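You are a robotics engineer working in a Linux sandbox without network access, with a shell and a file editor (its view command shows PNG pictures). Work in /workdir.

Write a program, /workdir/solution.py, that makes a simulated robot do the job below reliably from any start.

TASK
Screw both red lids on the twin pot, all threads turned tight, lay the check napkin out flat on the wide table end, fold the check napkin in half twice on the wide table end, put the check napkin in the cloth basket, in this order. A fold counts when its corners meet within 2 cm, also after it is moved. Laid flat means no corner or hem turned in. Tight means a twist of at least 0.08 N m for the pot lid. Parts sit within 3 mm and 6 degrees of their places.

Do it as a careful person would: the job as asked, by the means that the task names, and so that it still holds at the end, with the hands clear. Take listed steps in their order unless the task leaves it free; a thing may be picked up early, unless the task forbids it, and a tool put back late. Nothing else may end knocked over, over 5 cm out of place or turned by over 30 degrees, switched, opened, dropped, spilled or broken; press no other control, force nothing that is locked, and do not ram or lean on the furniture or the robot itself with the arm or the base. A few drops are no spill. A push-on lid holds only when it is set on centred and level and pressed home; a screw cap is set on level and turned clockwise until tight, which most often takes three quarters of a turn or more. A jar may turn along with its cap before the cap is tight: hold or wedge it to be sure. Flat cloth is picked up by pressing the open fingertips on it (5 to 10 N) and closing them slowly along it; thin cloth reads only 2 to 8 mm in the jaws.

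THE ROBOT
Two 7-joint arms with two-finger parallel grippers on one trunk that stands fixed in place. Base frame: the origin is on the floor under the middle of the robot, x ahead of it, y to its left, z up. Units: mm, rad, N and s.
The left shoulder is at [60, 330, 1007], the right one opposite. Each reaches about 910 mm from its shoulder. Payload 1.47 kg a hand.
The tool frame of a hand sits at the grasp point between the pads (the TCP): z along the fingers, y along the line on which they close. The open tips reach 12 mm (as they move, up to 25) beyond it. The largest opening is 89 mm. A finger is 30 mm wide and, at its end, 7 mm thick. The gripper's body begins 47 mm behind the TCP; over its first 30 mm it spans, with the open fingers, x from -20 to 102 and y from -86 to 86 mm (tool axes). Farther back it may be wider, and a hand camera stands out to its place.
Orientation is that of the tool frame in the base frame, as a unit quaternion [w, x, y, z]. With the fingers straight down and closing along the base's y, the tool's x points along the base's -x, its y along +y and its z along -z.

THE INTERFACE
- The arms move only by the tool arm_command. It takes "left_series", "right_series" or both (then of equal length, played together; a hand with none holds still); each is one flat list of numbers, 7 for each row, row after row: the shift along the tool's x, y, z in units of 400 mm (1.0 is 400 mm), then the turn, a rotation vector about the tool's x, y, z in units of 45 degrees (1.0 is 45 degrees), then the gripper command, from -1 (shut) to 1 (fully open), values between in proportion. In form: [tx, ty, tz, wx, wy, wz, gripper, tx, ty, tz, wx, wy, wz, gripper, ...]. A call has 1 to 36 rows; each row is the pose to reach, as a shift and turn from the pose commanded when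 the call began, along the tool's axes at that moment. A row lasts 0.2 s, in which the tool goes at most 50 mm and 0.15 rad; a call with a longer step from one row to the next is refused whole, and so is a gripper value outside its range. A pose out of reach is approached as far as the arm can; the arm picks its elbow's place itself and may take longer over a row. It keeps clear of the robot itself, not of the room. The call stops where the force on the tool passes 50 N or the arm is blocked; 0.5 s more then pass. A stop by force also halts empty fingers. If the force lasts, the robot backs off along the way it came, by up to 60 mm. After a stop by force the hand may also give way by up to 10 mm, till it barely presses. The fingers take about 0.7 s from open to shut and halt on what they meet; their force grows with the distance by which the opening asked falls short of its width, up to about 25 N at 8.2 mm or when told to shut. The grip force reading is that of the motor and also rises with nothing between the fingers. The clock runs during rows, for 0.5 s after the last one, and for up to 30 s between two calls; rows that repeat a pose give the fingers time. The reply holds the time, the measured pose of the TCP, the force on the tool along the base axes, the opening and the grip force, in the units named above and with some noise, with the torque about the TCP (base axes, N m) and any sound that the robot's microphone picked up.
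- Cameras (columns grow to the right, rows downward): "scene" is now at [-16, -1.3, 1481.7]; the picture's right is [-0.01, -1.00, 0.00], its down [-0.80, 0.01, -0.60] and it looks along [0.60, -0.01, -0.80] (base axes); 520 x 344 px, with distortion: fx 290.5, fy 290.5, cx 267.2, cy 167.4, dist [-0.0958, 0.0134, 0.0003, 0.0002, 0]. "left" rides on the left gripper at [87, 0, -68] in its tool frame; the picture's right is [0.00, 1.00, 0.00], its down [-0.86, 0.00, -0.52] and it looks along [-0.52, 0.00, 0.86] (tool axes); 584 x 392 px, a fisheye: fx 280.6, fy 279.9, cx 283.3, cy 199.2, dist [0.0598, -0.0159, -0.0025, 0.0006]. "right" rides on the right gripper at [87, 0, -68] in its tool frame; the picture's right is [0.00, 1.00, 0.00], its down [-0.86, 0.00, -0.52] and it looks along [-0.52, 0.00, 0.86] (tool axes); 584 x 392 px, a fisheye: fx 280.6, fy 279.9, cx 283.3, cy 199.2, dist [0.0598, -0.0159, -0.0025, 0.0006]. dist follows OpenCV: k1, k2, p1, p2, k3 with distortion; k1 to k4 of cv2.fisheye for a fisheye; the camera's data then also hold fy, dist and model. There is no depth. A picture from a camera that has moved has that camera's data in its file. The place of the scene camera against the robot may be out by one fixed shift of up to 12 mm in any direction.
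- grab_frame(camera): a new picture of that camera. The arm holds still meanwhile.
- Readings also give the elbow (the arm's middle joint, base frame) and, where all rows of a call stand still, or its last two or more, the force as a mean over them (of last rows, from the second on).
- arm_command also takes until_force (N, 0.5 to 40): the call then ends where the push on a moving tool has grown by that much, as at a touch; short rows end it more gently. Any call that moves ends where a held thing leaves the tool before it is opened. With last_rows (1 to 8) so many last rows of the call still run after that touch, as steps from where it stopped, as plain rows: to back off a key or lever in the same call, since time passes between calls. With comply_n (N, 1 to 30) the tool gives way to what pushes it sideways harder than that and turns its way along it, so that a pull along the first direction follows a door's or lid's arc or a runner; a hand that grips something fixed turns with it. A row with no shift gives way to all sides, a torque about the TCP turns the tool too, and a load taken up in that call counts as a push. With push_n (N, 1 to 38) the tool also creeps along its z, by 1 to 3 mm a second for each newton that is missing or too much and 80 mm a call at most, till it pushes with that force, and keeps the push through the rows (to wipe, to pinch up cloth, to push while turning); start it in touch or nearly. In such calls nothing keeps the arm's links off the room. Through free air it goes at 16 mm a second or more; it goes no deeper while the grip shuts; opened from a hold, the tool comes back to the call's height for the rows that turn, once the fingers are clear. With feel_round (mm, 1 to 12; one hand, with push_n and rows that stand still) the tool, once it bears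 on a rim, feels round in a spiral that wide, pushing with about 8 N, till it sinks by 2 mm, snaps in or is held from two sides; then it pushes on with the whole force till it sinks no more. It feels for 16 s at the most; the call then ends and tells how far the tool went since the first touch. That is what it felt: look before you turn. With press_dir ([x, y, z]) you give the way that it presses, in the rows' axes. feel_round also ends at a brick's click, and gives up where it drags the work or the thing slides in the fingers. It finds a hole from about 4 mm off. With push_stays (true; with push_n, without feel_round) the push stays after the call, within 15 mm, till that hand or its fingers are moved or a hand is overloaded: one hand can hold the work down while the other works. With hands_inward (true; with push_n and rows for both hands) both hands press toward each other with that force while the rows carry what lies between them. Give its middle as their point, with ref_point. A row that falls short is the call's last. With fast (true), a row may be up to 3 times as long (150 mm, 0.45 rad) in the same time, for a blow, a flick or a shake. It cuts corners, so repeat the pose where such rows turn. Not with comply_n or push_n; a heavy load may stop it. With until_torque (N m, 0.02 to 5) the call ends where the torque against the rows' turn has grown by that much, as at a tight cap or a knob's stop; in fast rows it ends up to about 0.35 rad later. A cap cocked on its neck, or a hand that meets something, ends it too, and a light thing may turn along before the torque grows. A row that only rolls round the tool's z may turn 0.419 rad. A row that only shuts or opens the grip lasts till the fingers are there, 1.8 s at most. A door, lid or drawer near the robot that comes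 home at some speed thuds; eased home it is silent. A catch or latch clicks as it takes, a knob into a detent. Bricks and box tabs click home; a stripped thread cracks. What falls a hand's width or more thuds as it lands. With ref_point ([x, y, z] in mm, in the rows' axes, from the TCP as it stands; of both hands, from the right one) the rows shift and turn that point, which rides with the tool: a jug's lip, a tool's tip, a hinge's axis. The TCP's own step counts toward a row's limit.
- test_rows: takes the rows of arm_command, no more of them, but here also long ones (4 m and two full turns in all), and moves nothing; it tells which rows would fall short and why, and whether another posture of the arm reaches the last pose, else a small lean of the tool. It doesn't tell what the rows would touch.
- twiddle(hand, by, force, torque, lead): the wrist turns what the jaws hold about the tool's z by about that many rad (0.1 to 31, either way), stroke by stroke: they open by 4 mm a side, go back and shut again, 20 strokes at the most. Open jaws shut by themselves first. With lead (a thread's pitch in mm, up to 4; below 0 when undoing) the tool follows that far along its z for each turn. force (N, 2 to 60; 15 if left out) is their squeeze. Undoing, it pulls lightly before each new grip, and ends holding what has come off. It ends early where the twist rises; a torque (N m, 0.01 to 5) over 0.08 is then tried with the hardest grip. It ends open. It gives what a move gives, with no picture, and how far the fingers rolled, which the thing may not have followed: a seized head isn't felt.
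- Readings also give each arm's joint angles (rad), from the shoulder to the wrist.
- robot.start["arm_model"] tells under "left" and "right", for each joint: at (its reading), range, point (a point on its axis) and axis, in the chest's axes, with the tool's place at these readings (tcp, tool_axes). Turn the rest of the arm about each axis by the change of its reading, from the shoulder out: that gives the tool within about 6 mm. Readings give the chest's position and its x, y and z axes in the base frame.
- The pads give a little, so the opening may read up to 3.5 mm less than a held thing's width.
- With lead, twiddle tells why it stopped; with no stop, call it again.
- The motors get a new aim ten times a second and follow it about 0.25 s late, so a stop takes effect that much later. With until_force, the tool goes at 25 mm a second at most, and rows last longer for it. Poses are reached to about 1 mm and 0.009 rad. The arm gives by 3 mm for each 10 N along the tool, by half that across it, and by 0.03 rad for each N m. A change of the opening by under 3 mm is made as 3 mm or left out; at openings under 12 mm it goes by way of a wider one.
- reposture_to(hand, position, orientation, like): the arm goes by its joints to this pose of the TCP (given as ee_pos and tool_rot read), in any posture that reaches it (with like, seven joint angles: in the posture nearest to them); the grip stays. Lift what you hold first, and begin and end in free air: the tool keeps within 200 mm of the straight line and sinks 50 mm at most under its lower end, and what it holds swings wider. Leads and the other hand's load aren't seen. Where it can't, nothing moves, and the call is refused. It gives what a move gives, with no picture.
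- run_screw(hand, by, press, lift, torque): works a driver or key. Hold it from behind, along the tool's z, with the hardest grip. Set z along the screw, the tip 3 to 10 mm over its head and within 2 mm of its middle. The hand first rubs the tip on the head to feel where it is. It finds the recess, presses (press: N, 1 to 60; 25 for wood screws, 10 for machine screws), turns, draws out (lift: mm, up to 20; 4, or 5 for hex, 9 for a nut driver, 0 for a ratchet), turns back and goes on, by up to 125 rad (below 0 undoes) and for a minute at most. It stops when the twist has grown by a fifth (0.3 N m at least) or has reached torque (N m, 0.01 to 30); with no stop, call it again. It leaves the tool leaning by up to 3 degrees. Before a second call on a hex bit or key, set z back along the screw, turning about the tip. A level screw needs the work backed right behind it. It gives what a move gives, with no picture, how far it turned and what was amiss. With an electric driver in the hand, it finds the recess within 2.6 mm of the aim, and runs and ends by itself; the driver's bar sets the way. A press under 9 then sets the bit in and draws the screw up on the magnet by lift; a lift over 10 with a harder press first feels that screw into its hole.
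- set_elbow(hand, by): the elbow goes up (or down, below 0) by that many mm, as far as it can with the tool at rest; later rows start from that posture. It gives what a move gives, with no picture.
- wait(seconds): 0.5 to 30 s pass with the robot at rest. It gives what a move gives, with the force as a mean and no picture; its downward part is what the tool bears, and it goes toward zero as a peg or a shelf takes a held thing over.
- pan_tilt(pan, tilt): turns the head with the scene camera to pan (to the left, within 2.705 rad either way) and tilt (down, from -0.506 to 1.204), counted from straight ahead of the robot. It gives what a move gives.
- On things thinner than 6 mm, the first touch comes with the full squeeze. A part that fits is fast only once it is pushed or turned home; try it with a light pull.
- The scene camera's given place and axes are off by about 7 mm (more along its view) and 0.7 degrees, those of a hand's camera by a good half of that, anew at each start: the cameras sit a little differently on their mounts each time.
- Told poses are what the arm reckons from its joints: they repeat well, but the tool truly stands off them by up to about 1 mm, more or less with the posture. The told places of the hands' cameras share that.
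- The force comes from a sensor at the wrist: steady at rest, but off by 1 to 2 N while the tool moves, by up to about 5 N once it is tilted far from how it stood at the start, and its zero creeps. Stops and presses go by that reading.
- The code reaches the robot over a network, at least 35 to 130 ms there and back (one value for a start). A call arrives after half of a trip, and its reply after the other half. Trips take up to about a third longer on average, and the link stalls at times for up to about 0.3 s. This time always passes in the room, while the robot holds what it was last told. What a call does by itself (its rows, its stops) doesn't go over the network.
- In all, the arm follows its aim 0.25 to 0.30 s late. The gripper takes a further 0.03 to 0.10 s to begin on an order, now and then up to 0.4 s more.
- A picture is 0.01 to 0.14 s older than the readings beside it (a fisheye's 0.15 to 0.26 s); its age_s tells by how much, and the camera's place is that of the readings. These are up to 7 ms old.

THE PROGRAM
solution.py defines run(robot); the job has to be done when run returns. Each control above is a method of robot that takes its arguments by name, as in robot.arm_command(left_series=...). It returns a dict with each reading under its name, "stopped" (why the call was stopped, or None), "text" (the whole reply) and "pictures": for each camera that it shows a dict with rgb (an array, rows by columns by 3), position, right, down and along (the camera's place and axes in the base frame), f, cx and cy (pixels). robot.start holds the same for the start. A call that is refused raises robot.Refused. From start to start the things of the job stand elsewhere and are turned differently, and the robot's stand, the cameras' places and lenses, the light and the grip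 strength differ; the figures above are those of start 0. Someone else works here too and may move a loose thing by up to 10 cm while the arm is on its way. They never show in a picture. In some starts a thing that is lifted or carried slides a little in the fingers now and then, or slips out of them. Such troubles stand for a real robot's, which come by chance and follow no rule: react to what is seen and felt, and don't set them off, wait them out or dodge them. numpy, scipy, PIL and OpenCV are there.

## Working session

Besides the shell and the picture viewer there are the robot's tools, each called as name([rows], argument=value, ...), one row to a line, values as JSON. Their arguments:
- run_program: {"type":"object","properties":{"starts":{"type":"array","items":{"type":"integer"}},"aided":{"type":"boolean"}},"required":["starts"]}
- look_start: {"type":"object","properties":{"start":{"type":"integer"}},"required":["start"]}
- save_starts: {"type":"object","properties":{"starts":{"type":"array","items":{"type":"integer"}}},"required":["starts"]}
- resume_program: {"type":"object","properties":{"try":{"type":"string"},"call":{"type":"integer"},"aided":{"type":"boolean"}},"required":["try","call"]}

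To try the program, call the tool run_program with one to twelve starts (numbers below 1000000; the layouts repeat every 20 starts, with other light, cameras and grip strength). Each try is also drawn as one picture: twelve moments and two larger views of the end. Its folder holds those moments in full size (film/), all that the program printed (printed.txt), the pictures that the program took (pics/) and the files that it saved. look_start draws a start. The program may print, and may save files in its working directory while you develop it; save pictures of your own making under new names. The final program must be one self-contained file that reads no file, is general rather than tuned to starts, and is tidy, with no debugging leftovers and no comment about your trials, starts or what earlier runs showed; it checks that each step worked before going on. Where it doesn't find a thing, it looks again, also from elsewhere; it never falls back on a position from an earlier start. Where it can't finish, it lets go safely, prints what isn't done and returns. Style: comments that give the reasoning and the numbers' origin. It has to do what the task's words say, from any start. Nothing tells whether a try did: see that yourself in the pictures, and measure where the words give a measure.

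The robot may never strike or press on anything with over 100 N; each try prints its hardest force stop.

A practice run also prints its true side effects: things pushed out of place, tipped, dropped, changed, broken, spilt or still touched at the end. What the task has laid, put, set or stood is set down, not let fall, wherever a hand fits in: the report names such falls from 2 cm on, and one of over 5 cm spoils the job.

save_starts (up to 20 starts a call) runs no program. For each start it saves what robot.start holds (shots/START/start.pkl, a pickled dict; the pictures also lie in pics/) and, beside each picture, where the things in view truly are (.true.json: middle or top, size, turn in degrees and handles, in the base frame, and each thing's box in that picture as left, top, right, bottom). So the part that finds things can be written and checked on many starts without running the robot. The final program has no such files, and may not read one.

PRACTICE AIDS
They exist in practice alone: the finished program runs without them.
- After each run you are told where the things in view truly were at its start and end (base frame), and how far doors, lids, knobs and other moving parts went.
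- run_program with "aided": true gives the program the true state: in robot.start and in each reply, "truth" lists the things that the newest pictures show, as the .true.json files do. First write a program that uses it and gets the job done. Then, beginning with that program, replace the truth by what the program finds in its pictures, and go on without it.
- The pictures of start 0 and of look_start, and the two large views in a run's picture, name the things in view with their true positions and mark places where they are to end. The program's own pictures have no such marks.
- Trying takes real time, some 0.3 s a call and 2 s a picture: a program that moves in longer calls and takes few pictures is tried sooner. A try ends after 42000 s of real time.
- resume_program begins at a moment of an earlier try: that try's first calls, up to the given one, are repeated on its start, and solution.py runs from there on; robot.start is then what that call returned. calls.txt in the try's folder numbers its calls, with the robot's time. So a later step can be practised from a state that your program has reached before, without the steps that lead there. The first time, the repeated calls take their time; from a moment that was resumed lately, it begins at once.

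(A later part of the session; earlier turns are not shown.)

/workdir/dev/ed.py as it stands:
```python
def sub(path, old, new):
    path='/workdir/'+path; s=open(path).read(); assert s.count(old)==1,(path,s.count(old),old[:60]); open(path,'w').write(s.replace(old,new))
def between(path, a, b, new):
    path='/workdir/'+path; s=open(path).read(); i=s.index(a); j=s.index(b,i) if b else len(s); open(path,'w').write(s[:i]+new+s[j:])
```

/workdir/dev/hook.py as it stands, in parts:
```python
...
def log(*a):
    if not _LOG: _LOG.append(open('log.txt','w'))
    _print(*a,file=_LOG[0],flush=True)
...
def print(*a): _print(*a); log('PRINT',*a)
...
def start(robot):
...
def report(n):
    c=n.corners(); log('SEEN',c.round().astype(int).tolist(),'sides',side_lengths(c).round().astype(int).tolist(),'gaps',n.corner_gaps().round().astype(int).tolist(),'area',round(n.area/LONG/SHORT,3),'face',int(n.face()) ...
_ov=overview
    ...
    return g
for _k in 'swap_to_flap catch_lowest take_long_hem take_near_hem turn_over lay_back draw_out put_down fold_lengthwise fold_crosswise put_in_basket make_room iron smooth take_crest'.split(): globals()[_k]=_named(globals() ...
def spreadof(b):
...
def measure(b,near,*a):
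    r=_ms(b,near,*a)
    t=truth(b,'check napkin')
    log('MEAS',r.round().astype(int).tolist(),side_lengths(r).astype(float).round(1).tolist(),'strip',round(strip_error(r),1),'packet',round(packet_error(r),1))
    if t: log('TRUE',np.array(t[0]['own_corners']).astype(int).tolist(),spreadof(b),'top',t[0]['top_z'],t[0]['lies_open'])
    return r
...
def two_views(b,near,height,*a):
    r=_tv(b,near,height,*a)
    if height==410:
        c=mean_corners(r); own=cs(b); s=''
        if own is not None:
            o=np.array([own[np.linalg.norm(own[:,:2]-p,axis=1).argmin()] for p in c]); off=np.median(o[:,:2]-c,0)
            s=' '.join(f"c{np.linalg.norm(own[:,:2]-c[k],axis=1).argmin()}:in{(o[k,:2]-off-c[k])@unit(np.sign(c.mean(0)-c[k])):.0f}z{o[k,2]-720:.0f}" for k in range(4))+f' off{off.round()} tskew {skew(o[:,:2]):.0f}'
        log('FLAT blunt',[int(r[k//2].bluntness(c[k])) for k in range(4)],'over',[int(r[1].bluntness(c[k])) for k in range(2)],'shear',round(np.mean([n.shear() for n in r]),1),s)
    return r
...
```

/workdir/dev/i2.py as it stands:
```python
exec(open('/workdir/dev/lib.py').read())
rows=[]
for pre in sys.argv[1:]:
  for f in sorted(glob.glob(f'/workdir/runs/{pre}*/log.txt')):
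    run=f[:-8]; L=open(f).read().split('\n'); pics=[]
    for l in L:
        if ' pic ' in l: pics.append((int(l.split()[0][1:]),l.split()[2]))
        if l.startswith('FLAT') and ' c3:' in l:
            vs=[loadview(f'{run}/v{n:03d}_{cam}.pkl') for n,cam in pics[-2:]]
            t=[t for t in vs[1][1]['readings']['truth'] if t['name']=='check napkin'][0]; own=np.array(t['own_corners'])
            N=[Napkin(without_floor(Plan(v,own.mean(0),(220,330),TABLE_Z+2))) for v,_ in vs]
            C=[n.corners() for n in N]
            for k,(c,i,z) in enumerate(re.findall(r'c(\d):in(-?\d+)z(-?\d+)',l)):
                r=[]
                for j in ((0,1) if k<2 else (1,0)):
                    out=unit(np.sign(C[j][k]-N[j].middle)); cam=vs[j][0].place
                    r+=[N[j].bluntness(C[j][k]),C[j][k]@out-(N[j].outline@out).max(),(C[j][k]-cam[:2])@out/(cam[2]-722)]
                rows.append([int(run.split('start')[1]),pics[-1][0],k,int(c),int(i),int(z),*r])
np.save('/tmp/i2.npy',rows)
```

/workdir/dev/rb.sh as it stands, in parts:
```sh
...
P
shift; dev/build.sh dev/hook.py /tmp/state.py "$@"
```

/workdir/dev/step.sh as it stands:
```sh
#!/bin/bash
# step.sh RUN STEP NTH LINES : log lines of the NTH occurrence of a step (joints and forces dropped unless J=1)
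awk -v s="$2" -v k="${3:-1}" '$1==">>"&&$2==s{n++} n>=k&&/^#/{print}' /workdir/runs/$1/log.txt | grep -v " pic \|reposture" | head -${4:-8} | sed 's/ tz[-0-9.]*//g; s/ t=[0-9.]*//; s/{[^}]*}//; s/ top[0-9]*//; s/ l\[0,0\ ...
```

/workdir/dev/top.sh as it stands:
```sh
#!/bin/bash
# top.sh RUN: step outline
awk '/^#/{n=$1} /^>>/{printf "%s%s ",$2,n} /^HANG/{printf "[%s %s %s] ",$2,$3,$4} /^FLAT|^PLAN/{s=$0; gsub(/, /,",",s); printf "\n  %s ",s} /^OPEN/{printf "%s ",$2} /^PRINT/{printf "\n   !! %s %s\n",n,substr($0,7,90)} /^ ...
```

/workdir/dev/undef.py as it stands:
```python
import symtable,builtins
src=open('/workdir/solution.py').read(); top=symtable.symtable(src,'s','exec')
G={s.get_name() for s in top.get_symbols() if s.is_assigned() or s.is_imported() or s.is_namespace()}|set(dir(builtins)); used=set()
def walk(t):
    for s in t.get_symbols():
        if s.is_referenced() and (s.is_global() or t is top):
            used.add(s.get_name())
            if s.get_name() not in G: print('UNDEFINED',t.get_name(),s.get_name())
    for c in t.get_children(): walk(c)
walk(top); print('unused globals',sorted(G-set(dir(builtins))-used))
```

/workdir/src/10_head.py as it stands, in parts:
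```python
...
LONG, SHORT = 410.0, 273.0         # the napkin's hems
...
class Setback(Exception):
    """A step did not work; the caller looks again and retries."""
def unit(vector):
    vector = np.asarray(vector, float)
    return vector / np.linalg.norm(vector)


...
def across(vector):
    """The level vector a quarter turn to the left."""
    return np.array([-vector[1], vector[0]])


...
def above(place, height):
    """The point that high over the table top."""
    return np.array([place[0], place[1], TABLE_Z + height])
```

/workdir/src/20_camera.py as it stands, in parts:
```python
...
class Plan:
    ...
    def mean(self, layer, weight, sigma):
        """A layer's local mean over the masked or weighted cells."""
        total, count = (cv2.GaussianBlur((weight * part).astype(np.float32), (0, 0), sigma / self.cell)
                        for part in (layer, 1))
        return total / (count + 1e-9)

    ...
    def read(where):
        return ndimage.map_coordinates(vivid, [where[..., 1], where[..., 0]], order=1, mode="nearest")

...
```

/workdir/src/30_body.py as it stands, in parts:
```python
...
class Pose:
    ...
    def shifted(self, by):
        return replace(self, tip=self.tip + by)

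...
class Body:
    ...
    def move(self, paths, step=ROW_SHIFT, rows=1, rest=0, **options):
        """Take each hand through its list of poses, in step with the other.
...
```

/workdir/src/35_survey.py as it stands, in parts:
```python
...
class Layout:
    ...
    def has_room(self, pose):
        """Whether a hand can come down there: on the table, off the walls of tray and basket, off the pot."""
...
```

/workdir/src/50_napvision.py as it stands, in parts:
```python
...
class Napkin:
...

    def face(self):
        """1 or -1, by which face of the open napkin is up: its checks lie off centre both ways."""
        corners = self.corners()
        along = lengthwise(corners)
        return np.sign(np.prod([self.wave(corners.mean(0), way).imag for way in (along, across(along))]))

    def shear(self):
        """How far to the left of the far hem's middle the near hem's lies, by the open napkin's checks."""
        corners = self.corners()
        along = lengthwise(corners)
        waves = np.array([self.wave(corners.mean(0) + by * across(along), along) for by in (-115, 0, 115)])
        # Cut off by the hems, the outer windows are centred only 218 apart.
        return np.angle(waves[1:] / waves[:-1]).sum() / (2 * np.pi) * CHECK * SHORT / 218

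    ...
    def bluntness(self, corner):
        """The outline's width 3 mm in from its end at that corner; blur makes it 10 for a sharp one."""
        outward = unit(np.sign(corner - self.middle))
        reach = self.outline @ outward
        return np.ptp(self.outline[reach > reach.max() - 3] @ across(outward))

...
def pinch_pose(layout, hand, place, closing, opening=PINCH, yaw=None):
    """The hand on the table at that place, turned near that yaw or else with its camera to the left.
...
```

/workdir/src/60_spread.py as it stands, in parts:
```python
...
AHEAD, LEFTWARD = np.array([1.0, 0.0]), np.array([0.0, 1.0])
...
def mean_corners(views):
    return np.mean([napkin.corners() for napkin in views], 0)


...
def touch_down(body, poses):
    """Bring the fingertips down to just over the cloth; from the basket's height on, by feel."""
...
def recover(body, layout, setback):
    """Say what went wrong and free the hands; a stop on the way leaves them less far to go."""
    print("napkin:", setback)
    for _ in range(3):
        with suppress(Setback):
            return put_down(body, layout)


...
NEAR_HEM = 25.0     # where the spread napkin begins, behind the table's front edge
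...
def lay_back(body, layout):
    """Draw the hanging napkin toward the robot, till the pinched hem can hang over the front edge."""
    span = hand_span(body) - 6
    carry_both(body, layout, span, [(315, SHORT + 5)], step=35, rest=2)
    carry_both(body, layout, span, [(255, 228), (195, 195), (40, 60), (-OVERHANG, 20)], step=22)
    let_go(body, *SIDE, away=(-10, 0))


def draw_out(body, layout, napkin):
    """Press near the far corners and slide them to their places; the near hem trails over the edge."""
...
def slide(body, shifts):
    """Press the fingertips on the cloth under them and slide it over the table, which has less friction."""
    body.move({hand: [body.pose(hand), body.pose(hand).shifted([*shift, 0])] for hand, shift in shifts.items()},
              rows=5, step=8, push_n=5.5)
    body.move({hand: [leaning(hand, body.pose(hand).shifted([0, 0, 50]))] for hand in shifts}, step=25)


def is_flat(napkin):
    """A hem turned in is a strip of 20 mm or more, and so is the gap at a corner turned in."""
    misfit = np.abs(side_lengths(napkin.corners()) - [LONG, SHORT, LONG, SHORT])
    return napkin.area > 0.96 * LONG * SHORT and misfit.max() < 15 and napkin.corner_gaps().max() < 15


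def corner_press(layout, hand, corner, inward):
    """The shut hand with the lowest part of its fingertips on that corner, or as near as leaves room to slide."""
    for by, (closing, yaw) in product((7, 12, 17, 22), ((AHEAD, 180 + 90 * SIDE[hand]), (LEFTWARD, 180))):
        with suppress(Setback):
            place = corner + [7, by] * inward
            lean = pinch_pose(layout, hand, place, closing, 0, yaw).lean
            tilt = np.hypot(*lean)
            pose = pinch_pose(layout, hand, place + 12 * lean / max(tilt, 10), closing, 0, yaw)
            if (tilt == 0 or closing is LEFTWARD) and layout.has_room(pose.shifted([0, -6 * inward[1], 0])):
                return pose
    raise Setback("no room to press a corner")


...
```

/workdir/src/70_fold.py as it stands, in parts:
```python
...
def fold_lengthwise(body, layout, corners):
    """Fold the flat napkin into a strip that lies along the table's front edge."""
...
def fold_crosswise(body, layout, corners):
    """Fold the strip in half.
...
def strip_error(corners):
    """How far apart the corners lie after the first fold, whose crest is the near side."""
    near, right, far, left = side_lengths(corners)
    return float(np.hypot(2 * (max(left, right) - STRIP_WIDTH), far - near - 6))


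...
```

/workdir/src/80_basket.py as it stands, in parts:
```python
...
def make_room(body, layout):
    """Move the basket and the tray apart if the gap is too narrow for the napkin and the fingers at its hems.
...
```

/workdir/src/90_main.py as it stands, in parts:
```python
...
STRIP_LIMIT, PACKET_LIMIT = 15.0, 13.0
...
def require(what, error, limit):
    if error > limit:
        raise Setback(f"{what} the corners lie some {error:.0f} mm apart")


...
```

```bash
cd /workdir; cp -r src dev/src_096
cat src/35_survey.py | sed -n 1,108p; dev/step.sh 096_start162 take_near_hem 1 6; grep -n "GOAL" runs/096_start162/log.txt | head
```

```text
# ---------------------------------------------------------------- seeing the table

def pale(plan):
    """Cells of the napkin's or the basket's colours: neither red, green, blue nor black."""
    return plan.seen & (np.abs(plan.redness - 0.07) < 0.3) & (plan.blueness < 0.12) & (plan.rgb[..., 1] > 28)


def table_top(plan):
    """The cells that show the table's red wood, and the x of its front edge."""
    wood = plan.opened(plan.seen & (plan.redness > 0.6), 12)
    if plan.area(wood) < 150 * 150:
        raise Setback("the table is not in view")
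    # The lower quarter of the columns' first wood: fingers, cloth or basket hide the edge in some of them.
    return wood, float(np.percentile(plan.xy[wood.argmax(0), 0, 0][wood.any(0)], 25))


def without_floor(plan):
    """The plan from the table's front edge on: the floor is as pale as the napkin's white."""
    plan.seen &= plan.xy[..., 0] > table_top(plan)[1] + 2
    return plan


def cloth_mask(plan):
    """The cells that show the napkin; none if it isn't in view."""
    light = pale(plan)
    inner = plan.shrunk(light, 3)
    # The checks swing the blueness by 0.05 to 0.2 (root mean square), the basket's weave by under 0.02.
    swing = plan.mean(plan.blueness, inner, 2) - plan.mean(plan.blueness, inner, 10)
    yellow = inner & (plan.blueness < -0.45) & (swing < -0.04) & (plan.mean(swing ** 2, inner, 10) > 0.06 ** 2)
    if plan.area(yellow) < 300:
        return np.zeros_like(light)
    # The napkin's white and yellow share one tint, and the basket's is 0.09 redder. The blurred
    # border with the table is redder too, so it is taken back in afterward.
    tint = plan.redness + 0.16 * plan.blueness
    own = light & (plan.mean(tint, light, 1.5) < np.median(tint[yellow]) + 0.045)
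    # No part of the napkin is farther than a check and a half from yellow, unlike floor and robot.
    own = plan.opened(own & plan.grown(yellow, 22), 5)
    return ndimage.binary_fill_holes(best_patch(plan.closed(light & plan.grown(own, 3), 4), yellow))


def footprint(plan, mask, height):
    """The outline on the table of an upright thing that high, from its silhouette in a plan."""
    low = cv2.convexHull(plan.xy[mask].astype(np.float32))[:, 0]
    high = plan.view.onto(np.column_stack([low, np.full(len(low), plan.z)]), plan.z + height)
    _, shared = cv2.intersectConvexConvex(low, high.astype(np.float32))
    return (low if shared is None else shared[:, 0]).astype(float)


def basket_cells(plan):
    return pale(plan) & (plan.blueness < -0.22) & ~plan.grown(cloth_mask(plan), 6)


def tray_cells(plan, within):
    green = plan.opened(within & plan.seen & (plan.redness < -0.3) & (plan.blueness < -0.1), 4)
    return green & best_patch(plan.closed(green, 90))    # the pot, 72 wide, splits the tray in two


def depth_in(outline, place):
    """How far inside an outline a place lies; negative outside."""
    return cv2.pointPolygonTest(np.float32(outline), tuple(map(float, place)), True)


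class Layout:
    """What stands where on the table: the tray toward the right hand, the basket toward the left."""

    def __init__(self):
        self.front = None                  # x of the table's front edge
        self.tray = self.basket = None     # footprints
        self.pot = []                      # the middles of its necks
        self.bad_face = 0                  # the napkin's face on which its creased tips stand up, once known

    def survey(self, view, centre, half):
        plan = Plan(view, centre, half, TABLE_Z, 2.0)
        wood, front = table_top(plan)
        top = plan.inside(plan.xy[wood]) & (np.abs(plan.xy[..., 0] - front - TABLE_DEPTH / 2) < TABLE_DEPTH / 2 + 15)
        green = tray_cells(plan, top)
        tan = best_patch(plan.opened(top & basket_cells(plan), 24))
        if plan.area(green) < 70 * 70 or plan.area(tan) < 100 * 100:
            raise Setback("the tray or the basket is not in view")
        self.front = front
        self.tray, self.basket = footprint(plan, green, TRAY_HEIGHT), footprint(plan, tan, BASKET_HEIGHT)

    @property
    def gap(self):
        return self.basket[:, 1].min() - self.tray[:, 1].max()

    def spot(self, behind, aside=0.0):
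        """The place that far behind the front edge and to the left of the gap's middle."""
        return np.array([self.front + behind, self.tray[:, 1].max() + self.gap / 2 + aside])

    def has_room(self, pose):
        """Whether a hand can come down there: on the table, off the walls of tray and basket, off the pot."""
        def shadow(xs, splay, heights):
            points = [(x, side * (pose.opening / 2 + splay), -z) for x in xs for side in (1, -1) for z in heights]
            return cv2.convexHull(np.float32(pose.tip + pose.rotation.apply(points))[:, :2].copy())[:, 0]

        def off_walls(outline, splay, height):
            fingers = shadow((-20, 20), splay, (0, height))
            return (not cv2.intersectConvexConvex(fingers, np.float32(outline))[0]
                    or all(depth_in(outline, point) > 8 for point in fingers))

        # The fingers' backs splay out as they rise. The knuckles and the camera begin 72 mm up,
        # a little lower than the pot's lids.
        return (shadow((-15, 15), 9, [0])[:, 0].min() > self.front - 4
                and off_walls(self.tray, 15, TRAY_HEIGHT) and off_walls(self.basket, 33, BASKET_HEIGHT)
                and all(depth_in(shadow((-22, 104), 44, [72]), neck) < -LID_RADIUS - 5 for neck in self.pot))
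#172 L[380,237,44] y270 l[-1,0] op31.6 R[379,-129,44] y89 op31.6 | [[346,255,721],[353,-147,728],[621,-145,721],[619,270,721]] o0.97
#173 L[381.8,237.8,5.9] y269 op31.6 R[380.3,-127.6,5.6] y89 op31.6 
#174 L[382.5,237.7,0.0] y269 e6.0 op0.0 R[381.4,-127.2,1.5] y90 op2.7 | [[358,255,721],[367,-149,722],[612,-142,721],[605,273,721]] o0.92
#175 L[381.2,237.9,5.8] y269 op0.0 R[379.9,-127.6,6.7] y90 op1.9 | [[351,260,727],[366,-149,722],[612,-142,721],[606,273,721]] o0.93
#176 L[381.3,237.8,5.9] y269 op45.9 | [[346,260,726],[366,-149,722],[612,-142,721],[606,273,721]] o0.93
#177 L[381,238,66] y269 op45.9 
96:GOAL right [485, -41] -> [515, -19] 330
138:GOAL right [430, -18] -> [460, -18] 52
186:GOAL left [435, 193] -> [465, 193] 128
215:GOAL left [359, 256] -> [381, 238] 270
216:GOAL right [356, -144] -> [380, -128] 90
237:GOAL left [349, 260] -> [373, 242] 270
264:GOAL right [424, 4] -> [454, 8] 57
293:GOAL left [366, 253] -> [404, 231] 258
294:GOAL right [353, -108] -> [381, -94] 88
323:GOAL right [625, -126] -> [601, -108] 270
```

```bash
cd /workdir; for f in runs/09[0456]_*/log.txt; do awk '/^>>/{if($2!="put_down")s=$2} /^PRINT napkin/{print s, substr($0,15,44)}' $f; done | sed -E 's/[0-9]+/N/g' | sort | uniq -c | sort -rn; cat runs/09[0456]_*/log.txt | grep "^>>" | sort | uniq -c
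```

```text
     12 fold_crosswise fold N the corners lie some N mm apart
      7 fold_crosswise after the second fold the corners lie some N
      5 iron a corner doesn't come to lie flat
      3 take_near_hem the napkin is not in the fingers
      2 take_crest the arm fell short
      2 take_crest no room or reach for a pinch
      2 swap_to_flap found no long hem
      2 put_in_basket the basket is not in full view
      2 fold_crosswise the far hand holds the upper layer only
      2 catch_lowest found no long hem
      1 take_near_hem stopped in row N (right hand): the held thin
      1 swap_to_flap no place to pinch the napkin
      1 lay_back the napkin doesn't come to lie flat
      1 iron no room to press a corner
      1 fold_lengthwise after the first fold the corners lie some N
      1 fold_crosswise the arm fell short
      1 draw_out a finger landed on something
      1 catch_lowest the napkin is not in the fingers
      1 catch_lowest stopped in row N (right hand): the held thi
    171 >> catch_lowest
    122 >> draw_out
     73 >> fold_crosswise
     74 >> fold_lengthwise
    164 >> iron
    123 >> lay_back
     48 >> make_room
     49 >> put_down
     25 >> put_in_basket
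     81 >> smooth
    132 >> swap_to_flap
     23 >> take_crest
    116 >> take_long_hem
     29 >> take_near_hem
     11 >> turn_over
```

```bash
cd /workdir; python3 - <<'E'
exec(open('/workdir/dev/ed.py').read())
s=open('src/60_spread.py').read()
i=s.index('def corner_press(')
s=s[:i]+'''def corner_press(layout, hand, place, inward):
    """The shut hand with the lowest part of its fingertips on that place, or as near as leaves room to slide.

    If they can, the fingertips lie along a creased tip's ridge: pushed at one end, it turns the hem under."""
    for by, closing in product((0, 5, 10, 15), (inward, LEFTWARD, AHEAD)):
        with suppress(Setback):
            spot = place + by * np.sign(inward) * LEFTWARD
            lean = pinch_pose(layout, hand, spot, closing, 0, 180).lean
            pose = pinch_pose(layout, hand, spot + 12 * lean / max(np.hypot(*lean), 10), closing, 0, 180)
            if layout.has_room(pose.shifted([*-9 * inward, 0])):
                return pose
    raise Setback("no room to press a corner")


# A corner's tip may keep a crease, 10 mm in from it. By how the tip points, this is the way of the
# finger that flattens it: (distance in from the corner, height) at each station.
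# A tip that points down props up a tent, whose ridge is rolled inward over it. One that points up is swept outward.
STROKES = {"down": ((7, 11), (16, 7.5), (20, 3)), "up": ((30, 3), (19, 3), (8, 3)), "flat": ((32, 6), (32, 4), (32, 3))}


def iron(body, layout, corners, curls, ends, by):
    """Press two opposite corners flat, and slide them apart so that the hems shift by that much."""
    # The first 4 mm at each end only take up slack; so does the way back from a tent, 9 mm.
    stretch = by / 1.9 + 4.2 * all(curls[index] != "down" for index in ends.values())
    paths, shifts = {}, {}
    for hand, index in ends.items():
        inward, stroke = unit(np.sign(corners.mean(0) - corners[index])), STROKES[curls[index]]
        press = corner_press(layout, hand, corners[index] + stroke[-1][0] * inward, inward)
        paths[hand] = [press.shifted([*(depth - stroke[-1][0]) * inward, height]) for depth, height in stroke]
        shifts[hand] = stretch * unit(corners[index] - corners.mean(0)) - 9 * (curls[index] == "down") * inward
    touch_down(body, {hand: path[0].shifted([0, 0, -6]) for hand, path in paths.items()})
    body.move({hand: path[1:] for hand, path in paths.items()}, rows=3)
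    slide(body, shifts)


def curl(facing, over, corner, before):
    """How a corner's tip points, from its bluntness as seen from across the napkin and from over it.

    A tent is 19 to 29 wide from across. A tip that stands up leans away from that camera and so looks
    sharp, but is over 19 wide from above. One that stays blunt after a stroke needs the other one."""
    widths = facing.bluntness(corner), over.bluntness(corner)
    if before != "flat":
        return "flat" if max(widths) < 21 else {"down": "up", "up": "down"}[before]
    if widths[1] > 19 and widths[0] < 20.5:
        return "up"
    return "down" if widths[0] > 18 else "flat"


def smooth(body, layout, middle):
    """Make the open napkin square and its corners flat, and return them.

    The weave keeps some shear from hanging by a diagonal. By as much the first fold's layers would lie
    apart, and from 4 mm on a pinch loses the lower one. A curled tip would turn in as its hem lands."""
    diagonals, curls = [{"left": 0, "right": 2}, {"left": 3, "right": 1}], ["flat"] * 4
    for attempt, limit in enumerate((2, 2, 2.5, 2.5, 3, np.inf)):
        views = two_views(body, middle, 410, 0)
        corners, shear = mean_corners(views), np.mean([napkin.shear() for napkin in views])
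        curls = [curl(views[index // 2], views[1 - index // 2], corners[index], curls[index]) if attempt < 4 else "flat"
                 for index in range(4)]
        longer, shorter = diagonals if shear > 0 else diagonals[::-1]
        strokes = [(ends, by) for ends, by in ((longer, 0), (shorter, abs(shear)))
                   if by > limit or any(curls[index] != "flat" for index in ends.values())]
        if not strokes:
            return corners
        for ends, by in strokes:
            iron(body, layout, corners, curls, ends, by)


def spread(body, layout):
    """Work from any heap to a napkin that lies flat and square, and return its corners."""
    step, draws = None, 0
    for _ in range(20):
        try:
            napkin = overview(body, layout)
            corners = napkin.corners()
            if draws and corners[2:, 0].min() < layout.front + NEAR_HEM + SHORT - 14:
                draws -= 1
                draw_out(body, layout, napkin)
            elif step is not smooth and is_flat(napkin) and corners[:, 0].min() > layout.front + 10:
                step = smooth
                return smooth(body, layout, napkin.middle)
            else:
                step = take_near_hem if napkin.area > 0.85 * LONG * SHORT and step is not take_near_hem else take_long_hem
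                step(body, layout, napkin)
                lay_back(body, layout)
                draws = 2
        except Setback as setback:
            recover(body, layout, setback)
            draws = 0
    raise Setback("the napkin doesn't come to lie flat")
'''
open('src/60_spread.py','w').write(s)
between('src/50_napvision.py','    def face(self):','    def shear(self):','')
sub('src/35_survey.py',"        self.bad_face = 0                  # the napkin's face on which its creased tips stand up, once known\n",'')
sub('dev/hook.py',",'face',int(n.face()))",")")
sub('dev/hook.py',"take_near_hem turn_over lay_back","take_near_hem lay_back")
sub('dev/hook.py',"'over',[int(r[1].bluntness(c[k])) for k in range(2)]","'over',[int(r[1-k//2].bluntness(c[k])) for k in range(4)]")
E
cat dev/ed.py; grep -n "def shear" -B4 -A3 src/50_napvision.py
cat >> dev/hook.py <<'E'
_ir=iron
def iron(b,L,c,curls,ends,by):
    log('IRON',{h[0]:curls[i] for h,i in ends.items()},list(ends.values()),round(by,1)); return _ir(b,L,c,curls,ends,by)
E
cat > dev/q20.py <<'E'
class TimeUp(BaseException): pass
CAP=480
_ov2=overview
def overview(b,L):
    if b.readings['clock']>CAP and not hasattr(b,'n'): raise TimeUp
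    return _ov2(b,L)
def run(robot):
    b,L=start(robot)
    try:
        if hasattr(b,'n'): corners=smooth(b,L,L.spot(160))
        else:
            overview(b,L); make_room(b,L); corners=spread(b,L)
        fold_lengthwise(b,L,corners)
        strip=measure(b,L.spot(NEAR_HEM+SHORT/4)); require('fold 1',strip_error(strip),STRIP_LIMIT)
        fold_crosswise(b,L,strip)
        measure(b,L.spot(NEAR_HEM+SHORT/4,70))
    except TimeUp: print('TIME UP')
    except Setback as e: print('napkin:',e)
    print('real',round(_time.time()-_T0))
E
grep -n "^13[3-9] \|^14[01] " runs/096_start166/calls.txt | cut -c1-80; dev/rb.sh '096_start166:136' dev/q20.py; python3 dev/undef.py
```

```text
def sub(path, old, new):
    path='/workdir/'+path; s=open(path).read(); assert s.count(old)==1,(path,s.count(old),old[:60]); open(path,'w').write(s.replace(old,new))
def between(path, a, b, new):
    path='/workdir/'+path; s=open(path).read(); i=s.index(a); j=s.index(b,i) if b else len(s); open(path,'w').write(s[:i]+new+s[j:])
70-        if not len(ahead):
71-            raise Setback("the napkin's edge isn't where it was")
72-        return float(np.median(ahead))
73-
74:    def shear(self):
75-        """How far to the left of the far hem's middle the near hem's lies, by the open napkin's checks."""
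76-        corners = self.corners()
77-        along = lengthwise(corners)
133:133 296.0 s arm_command
134:134 297.0 s arm_command
135:135 300.8 s arm_command
136:136 300.9 s grab_frame
137:137 302.9 s arm_command
138:138 302.9 s grab_frame
139:139 308.7 s arm_command
140:140 308.9 s grab_frame
141:141 312.7 s arm_command
unused globals ['_L', '_pic', 'run'][(166, 300.9)]
```

resume_program(try="096_start166", call=136, aided=true)

```text
start 166: the program ran to its end; ended at 508 s after 83 calls; force stops 0; side effects: none; picture: runs/097_start166/film.png
truly, at the start (base frame, mm): twin pot middle [631.0, -406.0, 759.0], turned -96.0 degrees; pot lid middle [531.0, -349.0, 731.0], turned -96.0 degrees; pot lid middle [521.0, -439.0, 731.0], turned -96.0 degrees; check napkin middle [631.0, -80.0, 739.0], its own corners [[568.0, -26.0, 724.0], [610.0, -160.0, 731.0], [583.0, -190.0, 738.0], [675.0, -6.0, 721.0]], 30% lying open; wide table end top [615.0, -100.0, 720.0], turned 90.0 degrees; cloth basket top [566.0, 297.0, 724.0], turned -86.0 degrees; pot tray middle [576.0, -400.0, 726.0], turned -96.0 degrees; cloth basket middle [566.0, 297.0, 737.0], turned -86.0 degrees
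truly, at the end (base frame, mm): twin pot middle [635.0, -406.0, 759.0], turned -98.0 degrees; pot lid middle [641.0, -366.0, 790.0], turned -97.0 degrees; pot lid middle [630.0, -447.0, 790.0], turned -98.0 degrees; check napkin middle [529.0, 8.0, 723.0], its own corners [[600.0, -88.0, 721.0], [595.0, -92.0, 726.0], [595.0, -92.0, 725.0], [597.0, -91.0, 725.0]], 26% lying open; wide table end top [615.0, -100.0, 720.0], turned 90.0 degrees; cloth basket top [566.0, 297.0, 724.0], turned -86.0 degrees; cloth basket middle [566.0, 297.0, 737.0], turned -86.0 degrees
real 1142
```

```bash
cd /workdir; sed -i 's/\/^FLAT|^PLAN\//\/^FLAT|^PLAN|^IRON\//' dev/top.sh; dev/top.sh 097_start166
```

```text
smooth 
  FLAT blunt [18,12,12,9] over [24,11,11,9] shear 8.4 c3:in10z10 c2:in-3z1 c1:in0z1 c0:in-3z1 off[-1. -0.] tskew -1 
  IRON {'l': 'up','r': 'flat'} [0,2] 0 iron#4 
  IRON {'l': 'flat','r': 'flat'} [3,1] 8.4 iron#9 
  FLAT blunt [12,14,14,11] over [12,9,12,9] shear -2.1 c3:in0z7 c2:in-1z1 c1:in-2z1 c0:in-3z1 off[-1.  0.] tskew -5 
  IRON {'l': 'flat','r': 'flat'} [0,2] 2.1 iron#20 
  FLAT blunt [12,11,11,11] over [14,9,12,11] shear 2.7 c3:in1z7 c2:in-2z1 c1:in-1z1 c0:in-3z1 off[0. 1.] tskew 0 
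  IRON {'l': 'flat','r': 'flat'} [3,1] 2.7 iron#29 
  FLAT blunt [12,9,12,9] over [14,9,11,11] shear -4.4 c3:in-1z7 c2:in-1z2 c1:in-2z1 c0:in-3z1 off[-0. -0.] tskew -8 
  IRON {'l': 'flat','r': 'flat'} [0,2] 4.4 iron#38 
  FLAT blunt [12,9,11,9] over [12,8,12,9] shear 1.0 c3:in0z7 c2:in-1z1 c1:in-1z1 c0:in-3z1 off[ 1. -0.] tskew -1 fold_lengthwise#47 
  M [417.3,137.0,419.0,139.5] strip 4.8 T [[593,141,724],[594,-275,722],[592,-275,721],[591,140,721]] top 729.0 0.5 fold_crosswise#62 
  PLAN {'left': [14.0,0.0],'right': [24.0,0.0]} -150 
  M [209.5,139.0,211.6,139.3] strip 4.2 packet 1.4 T [[600,-88,721],[595,-92,726],[595,-92,725],[597,-91,725]] top 731.0 0.26 
   !! #83 real 1142
```

```bash
cd /workdir; python3 - <<'E'
exec(open('/workdir/dev/ed.py').read())
sub('src/60_spread.py','''    # The first 4 mm at each end only take up slack; so does the way back from a tent, 9 mm.
    stretch = by / 1.9 + 4.2 * all(''','''    # The first 2.5 mm at each end only take up slack; so does the way back from a tent, 9 mm.
    stretch = by / 1.5 + 2.5 * all(''')
E
dev/build.sh dev/hook.py dev/q20.py; python3 dev/undef.py
```

```text
UNDEFINED start STATES
unused globals ['_L', '_pic', 'run']
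```

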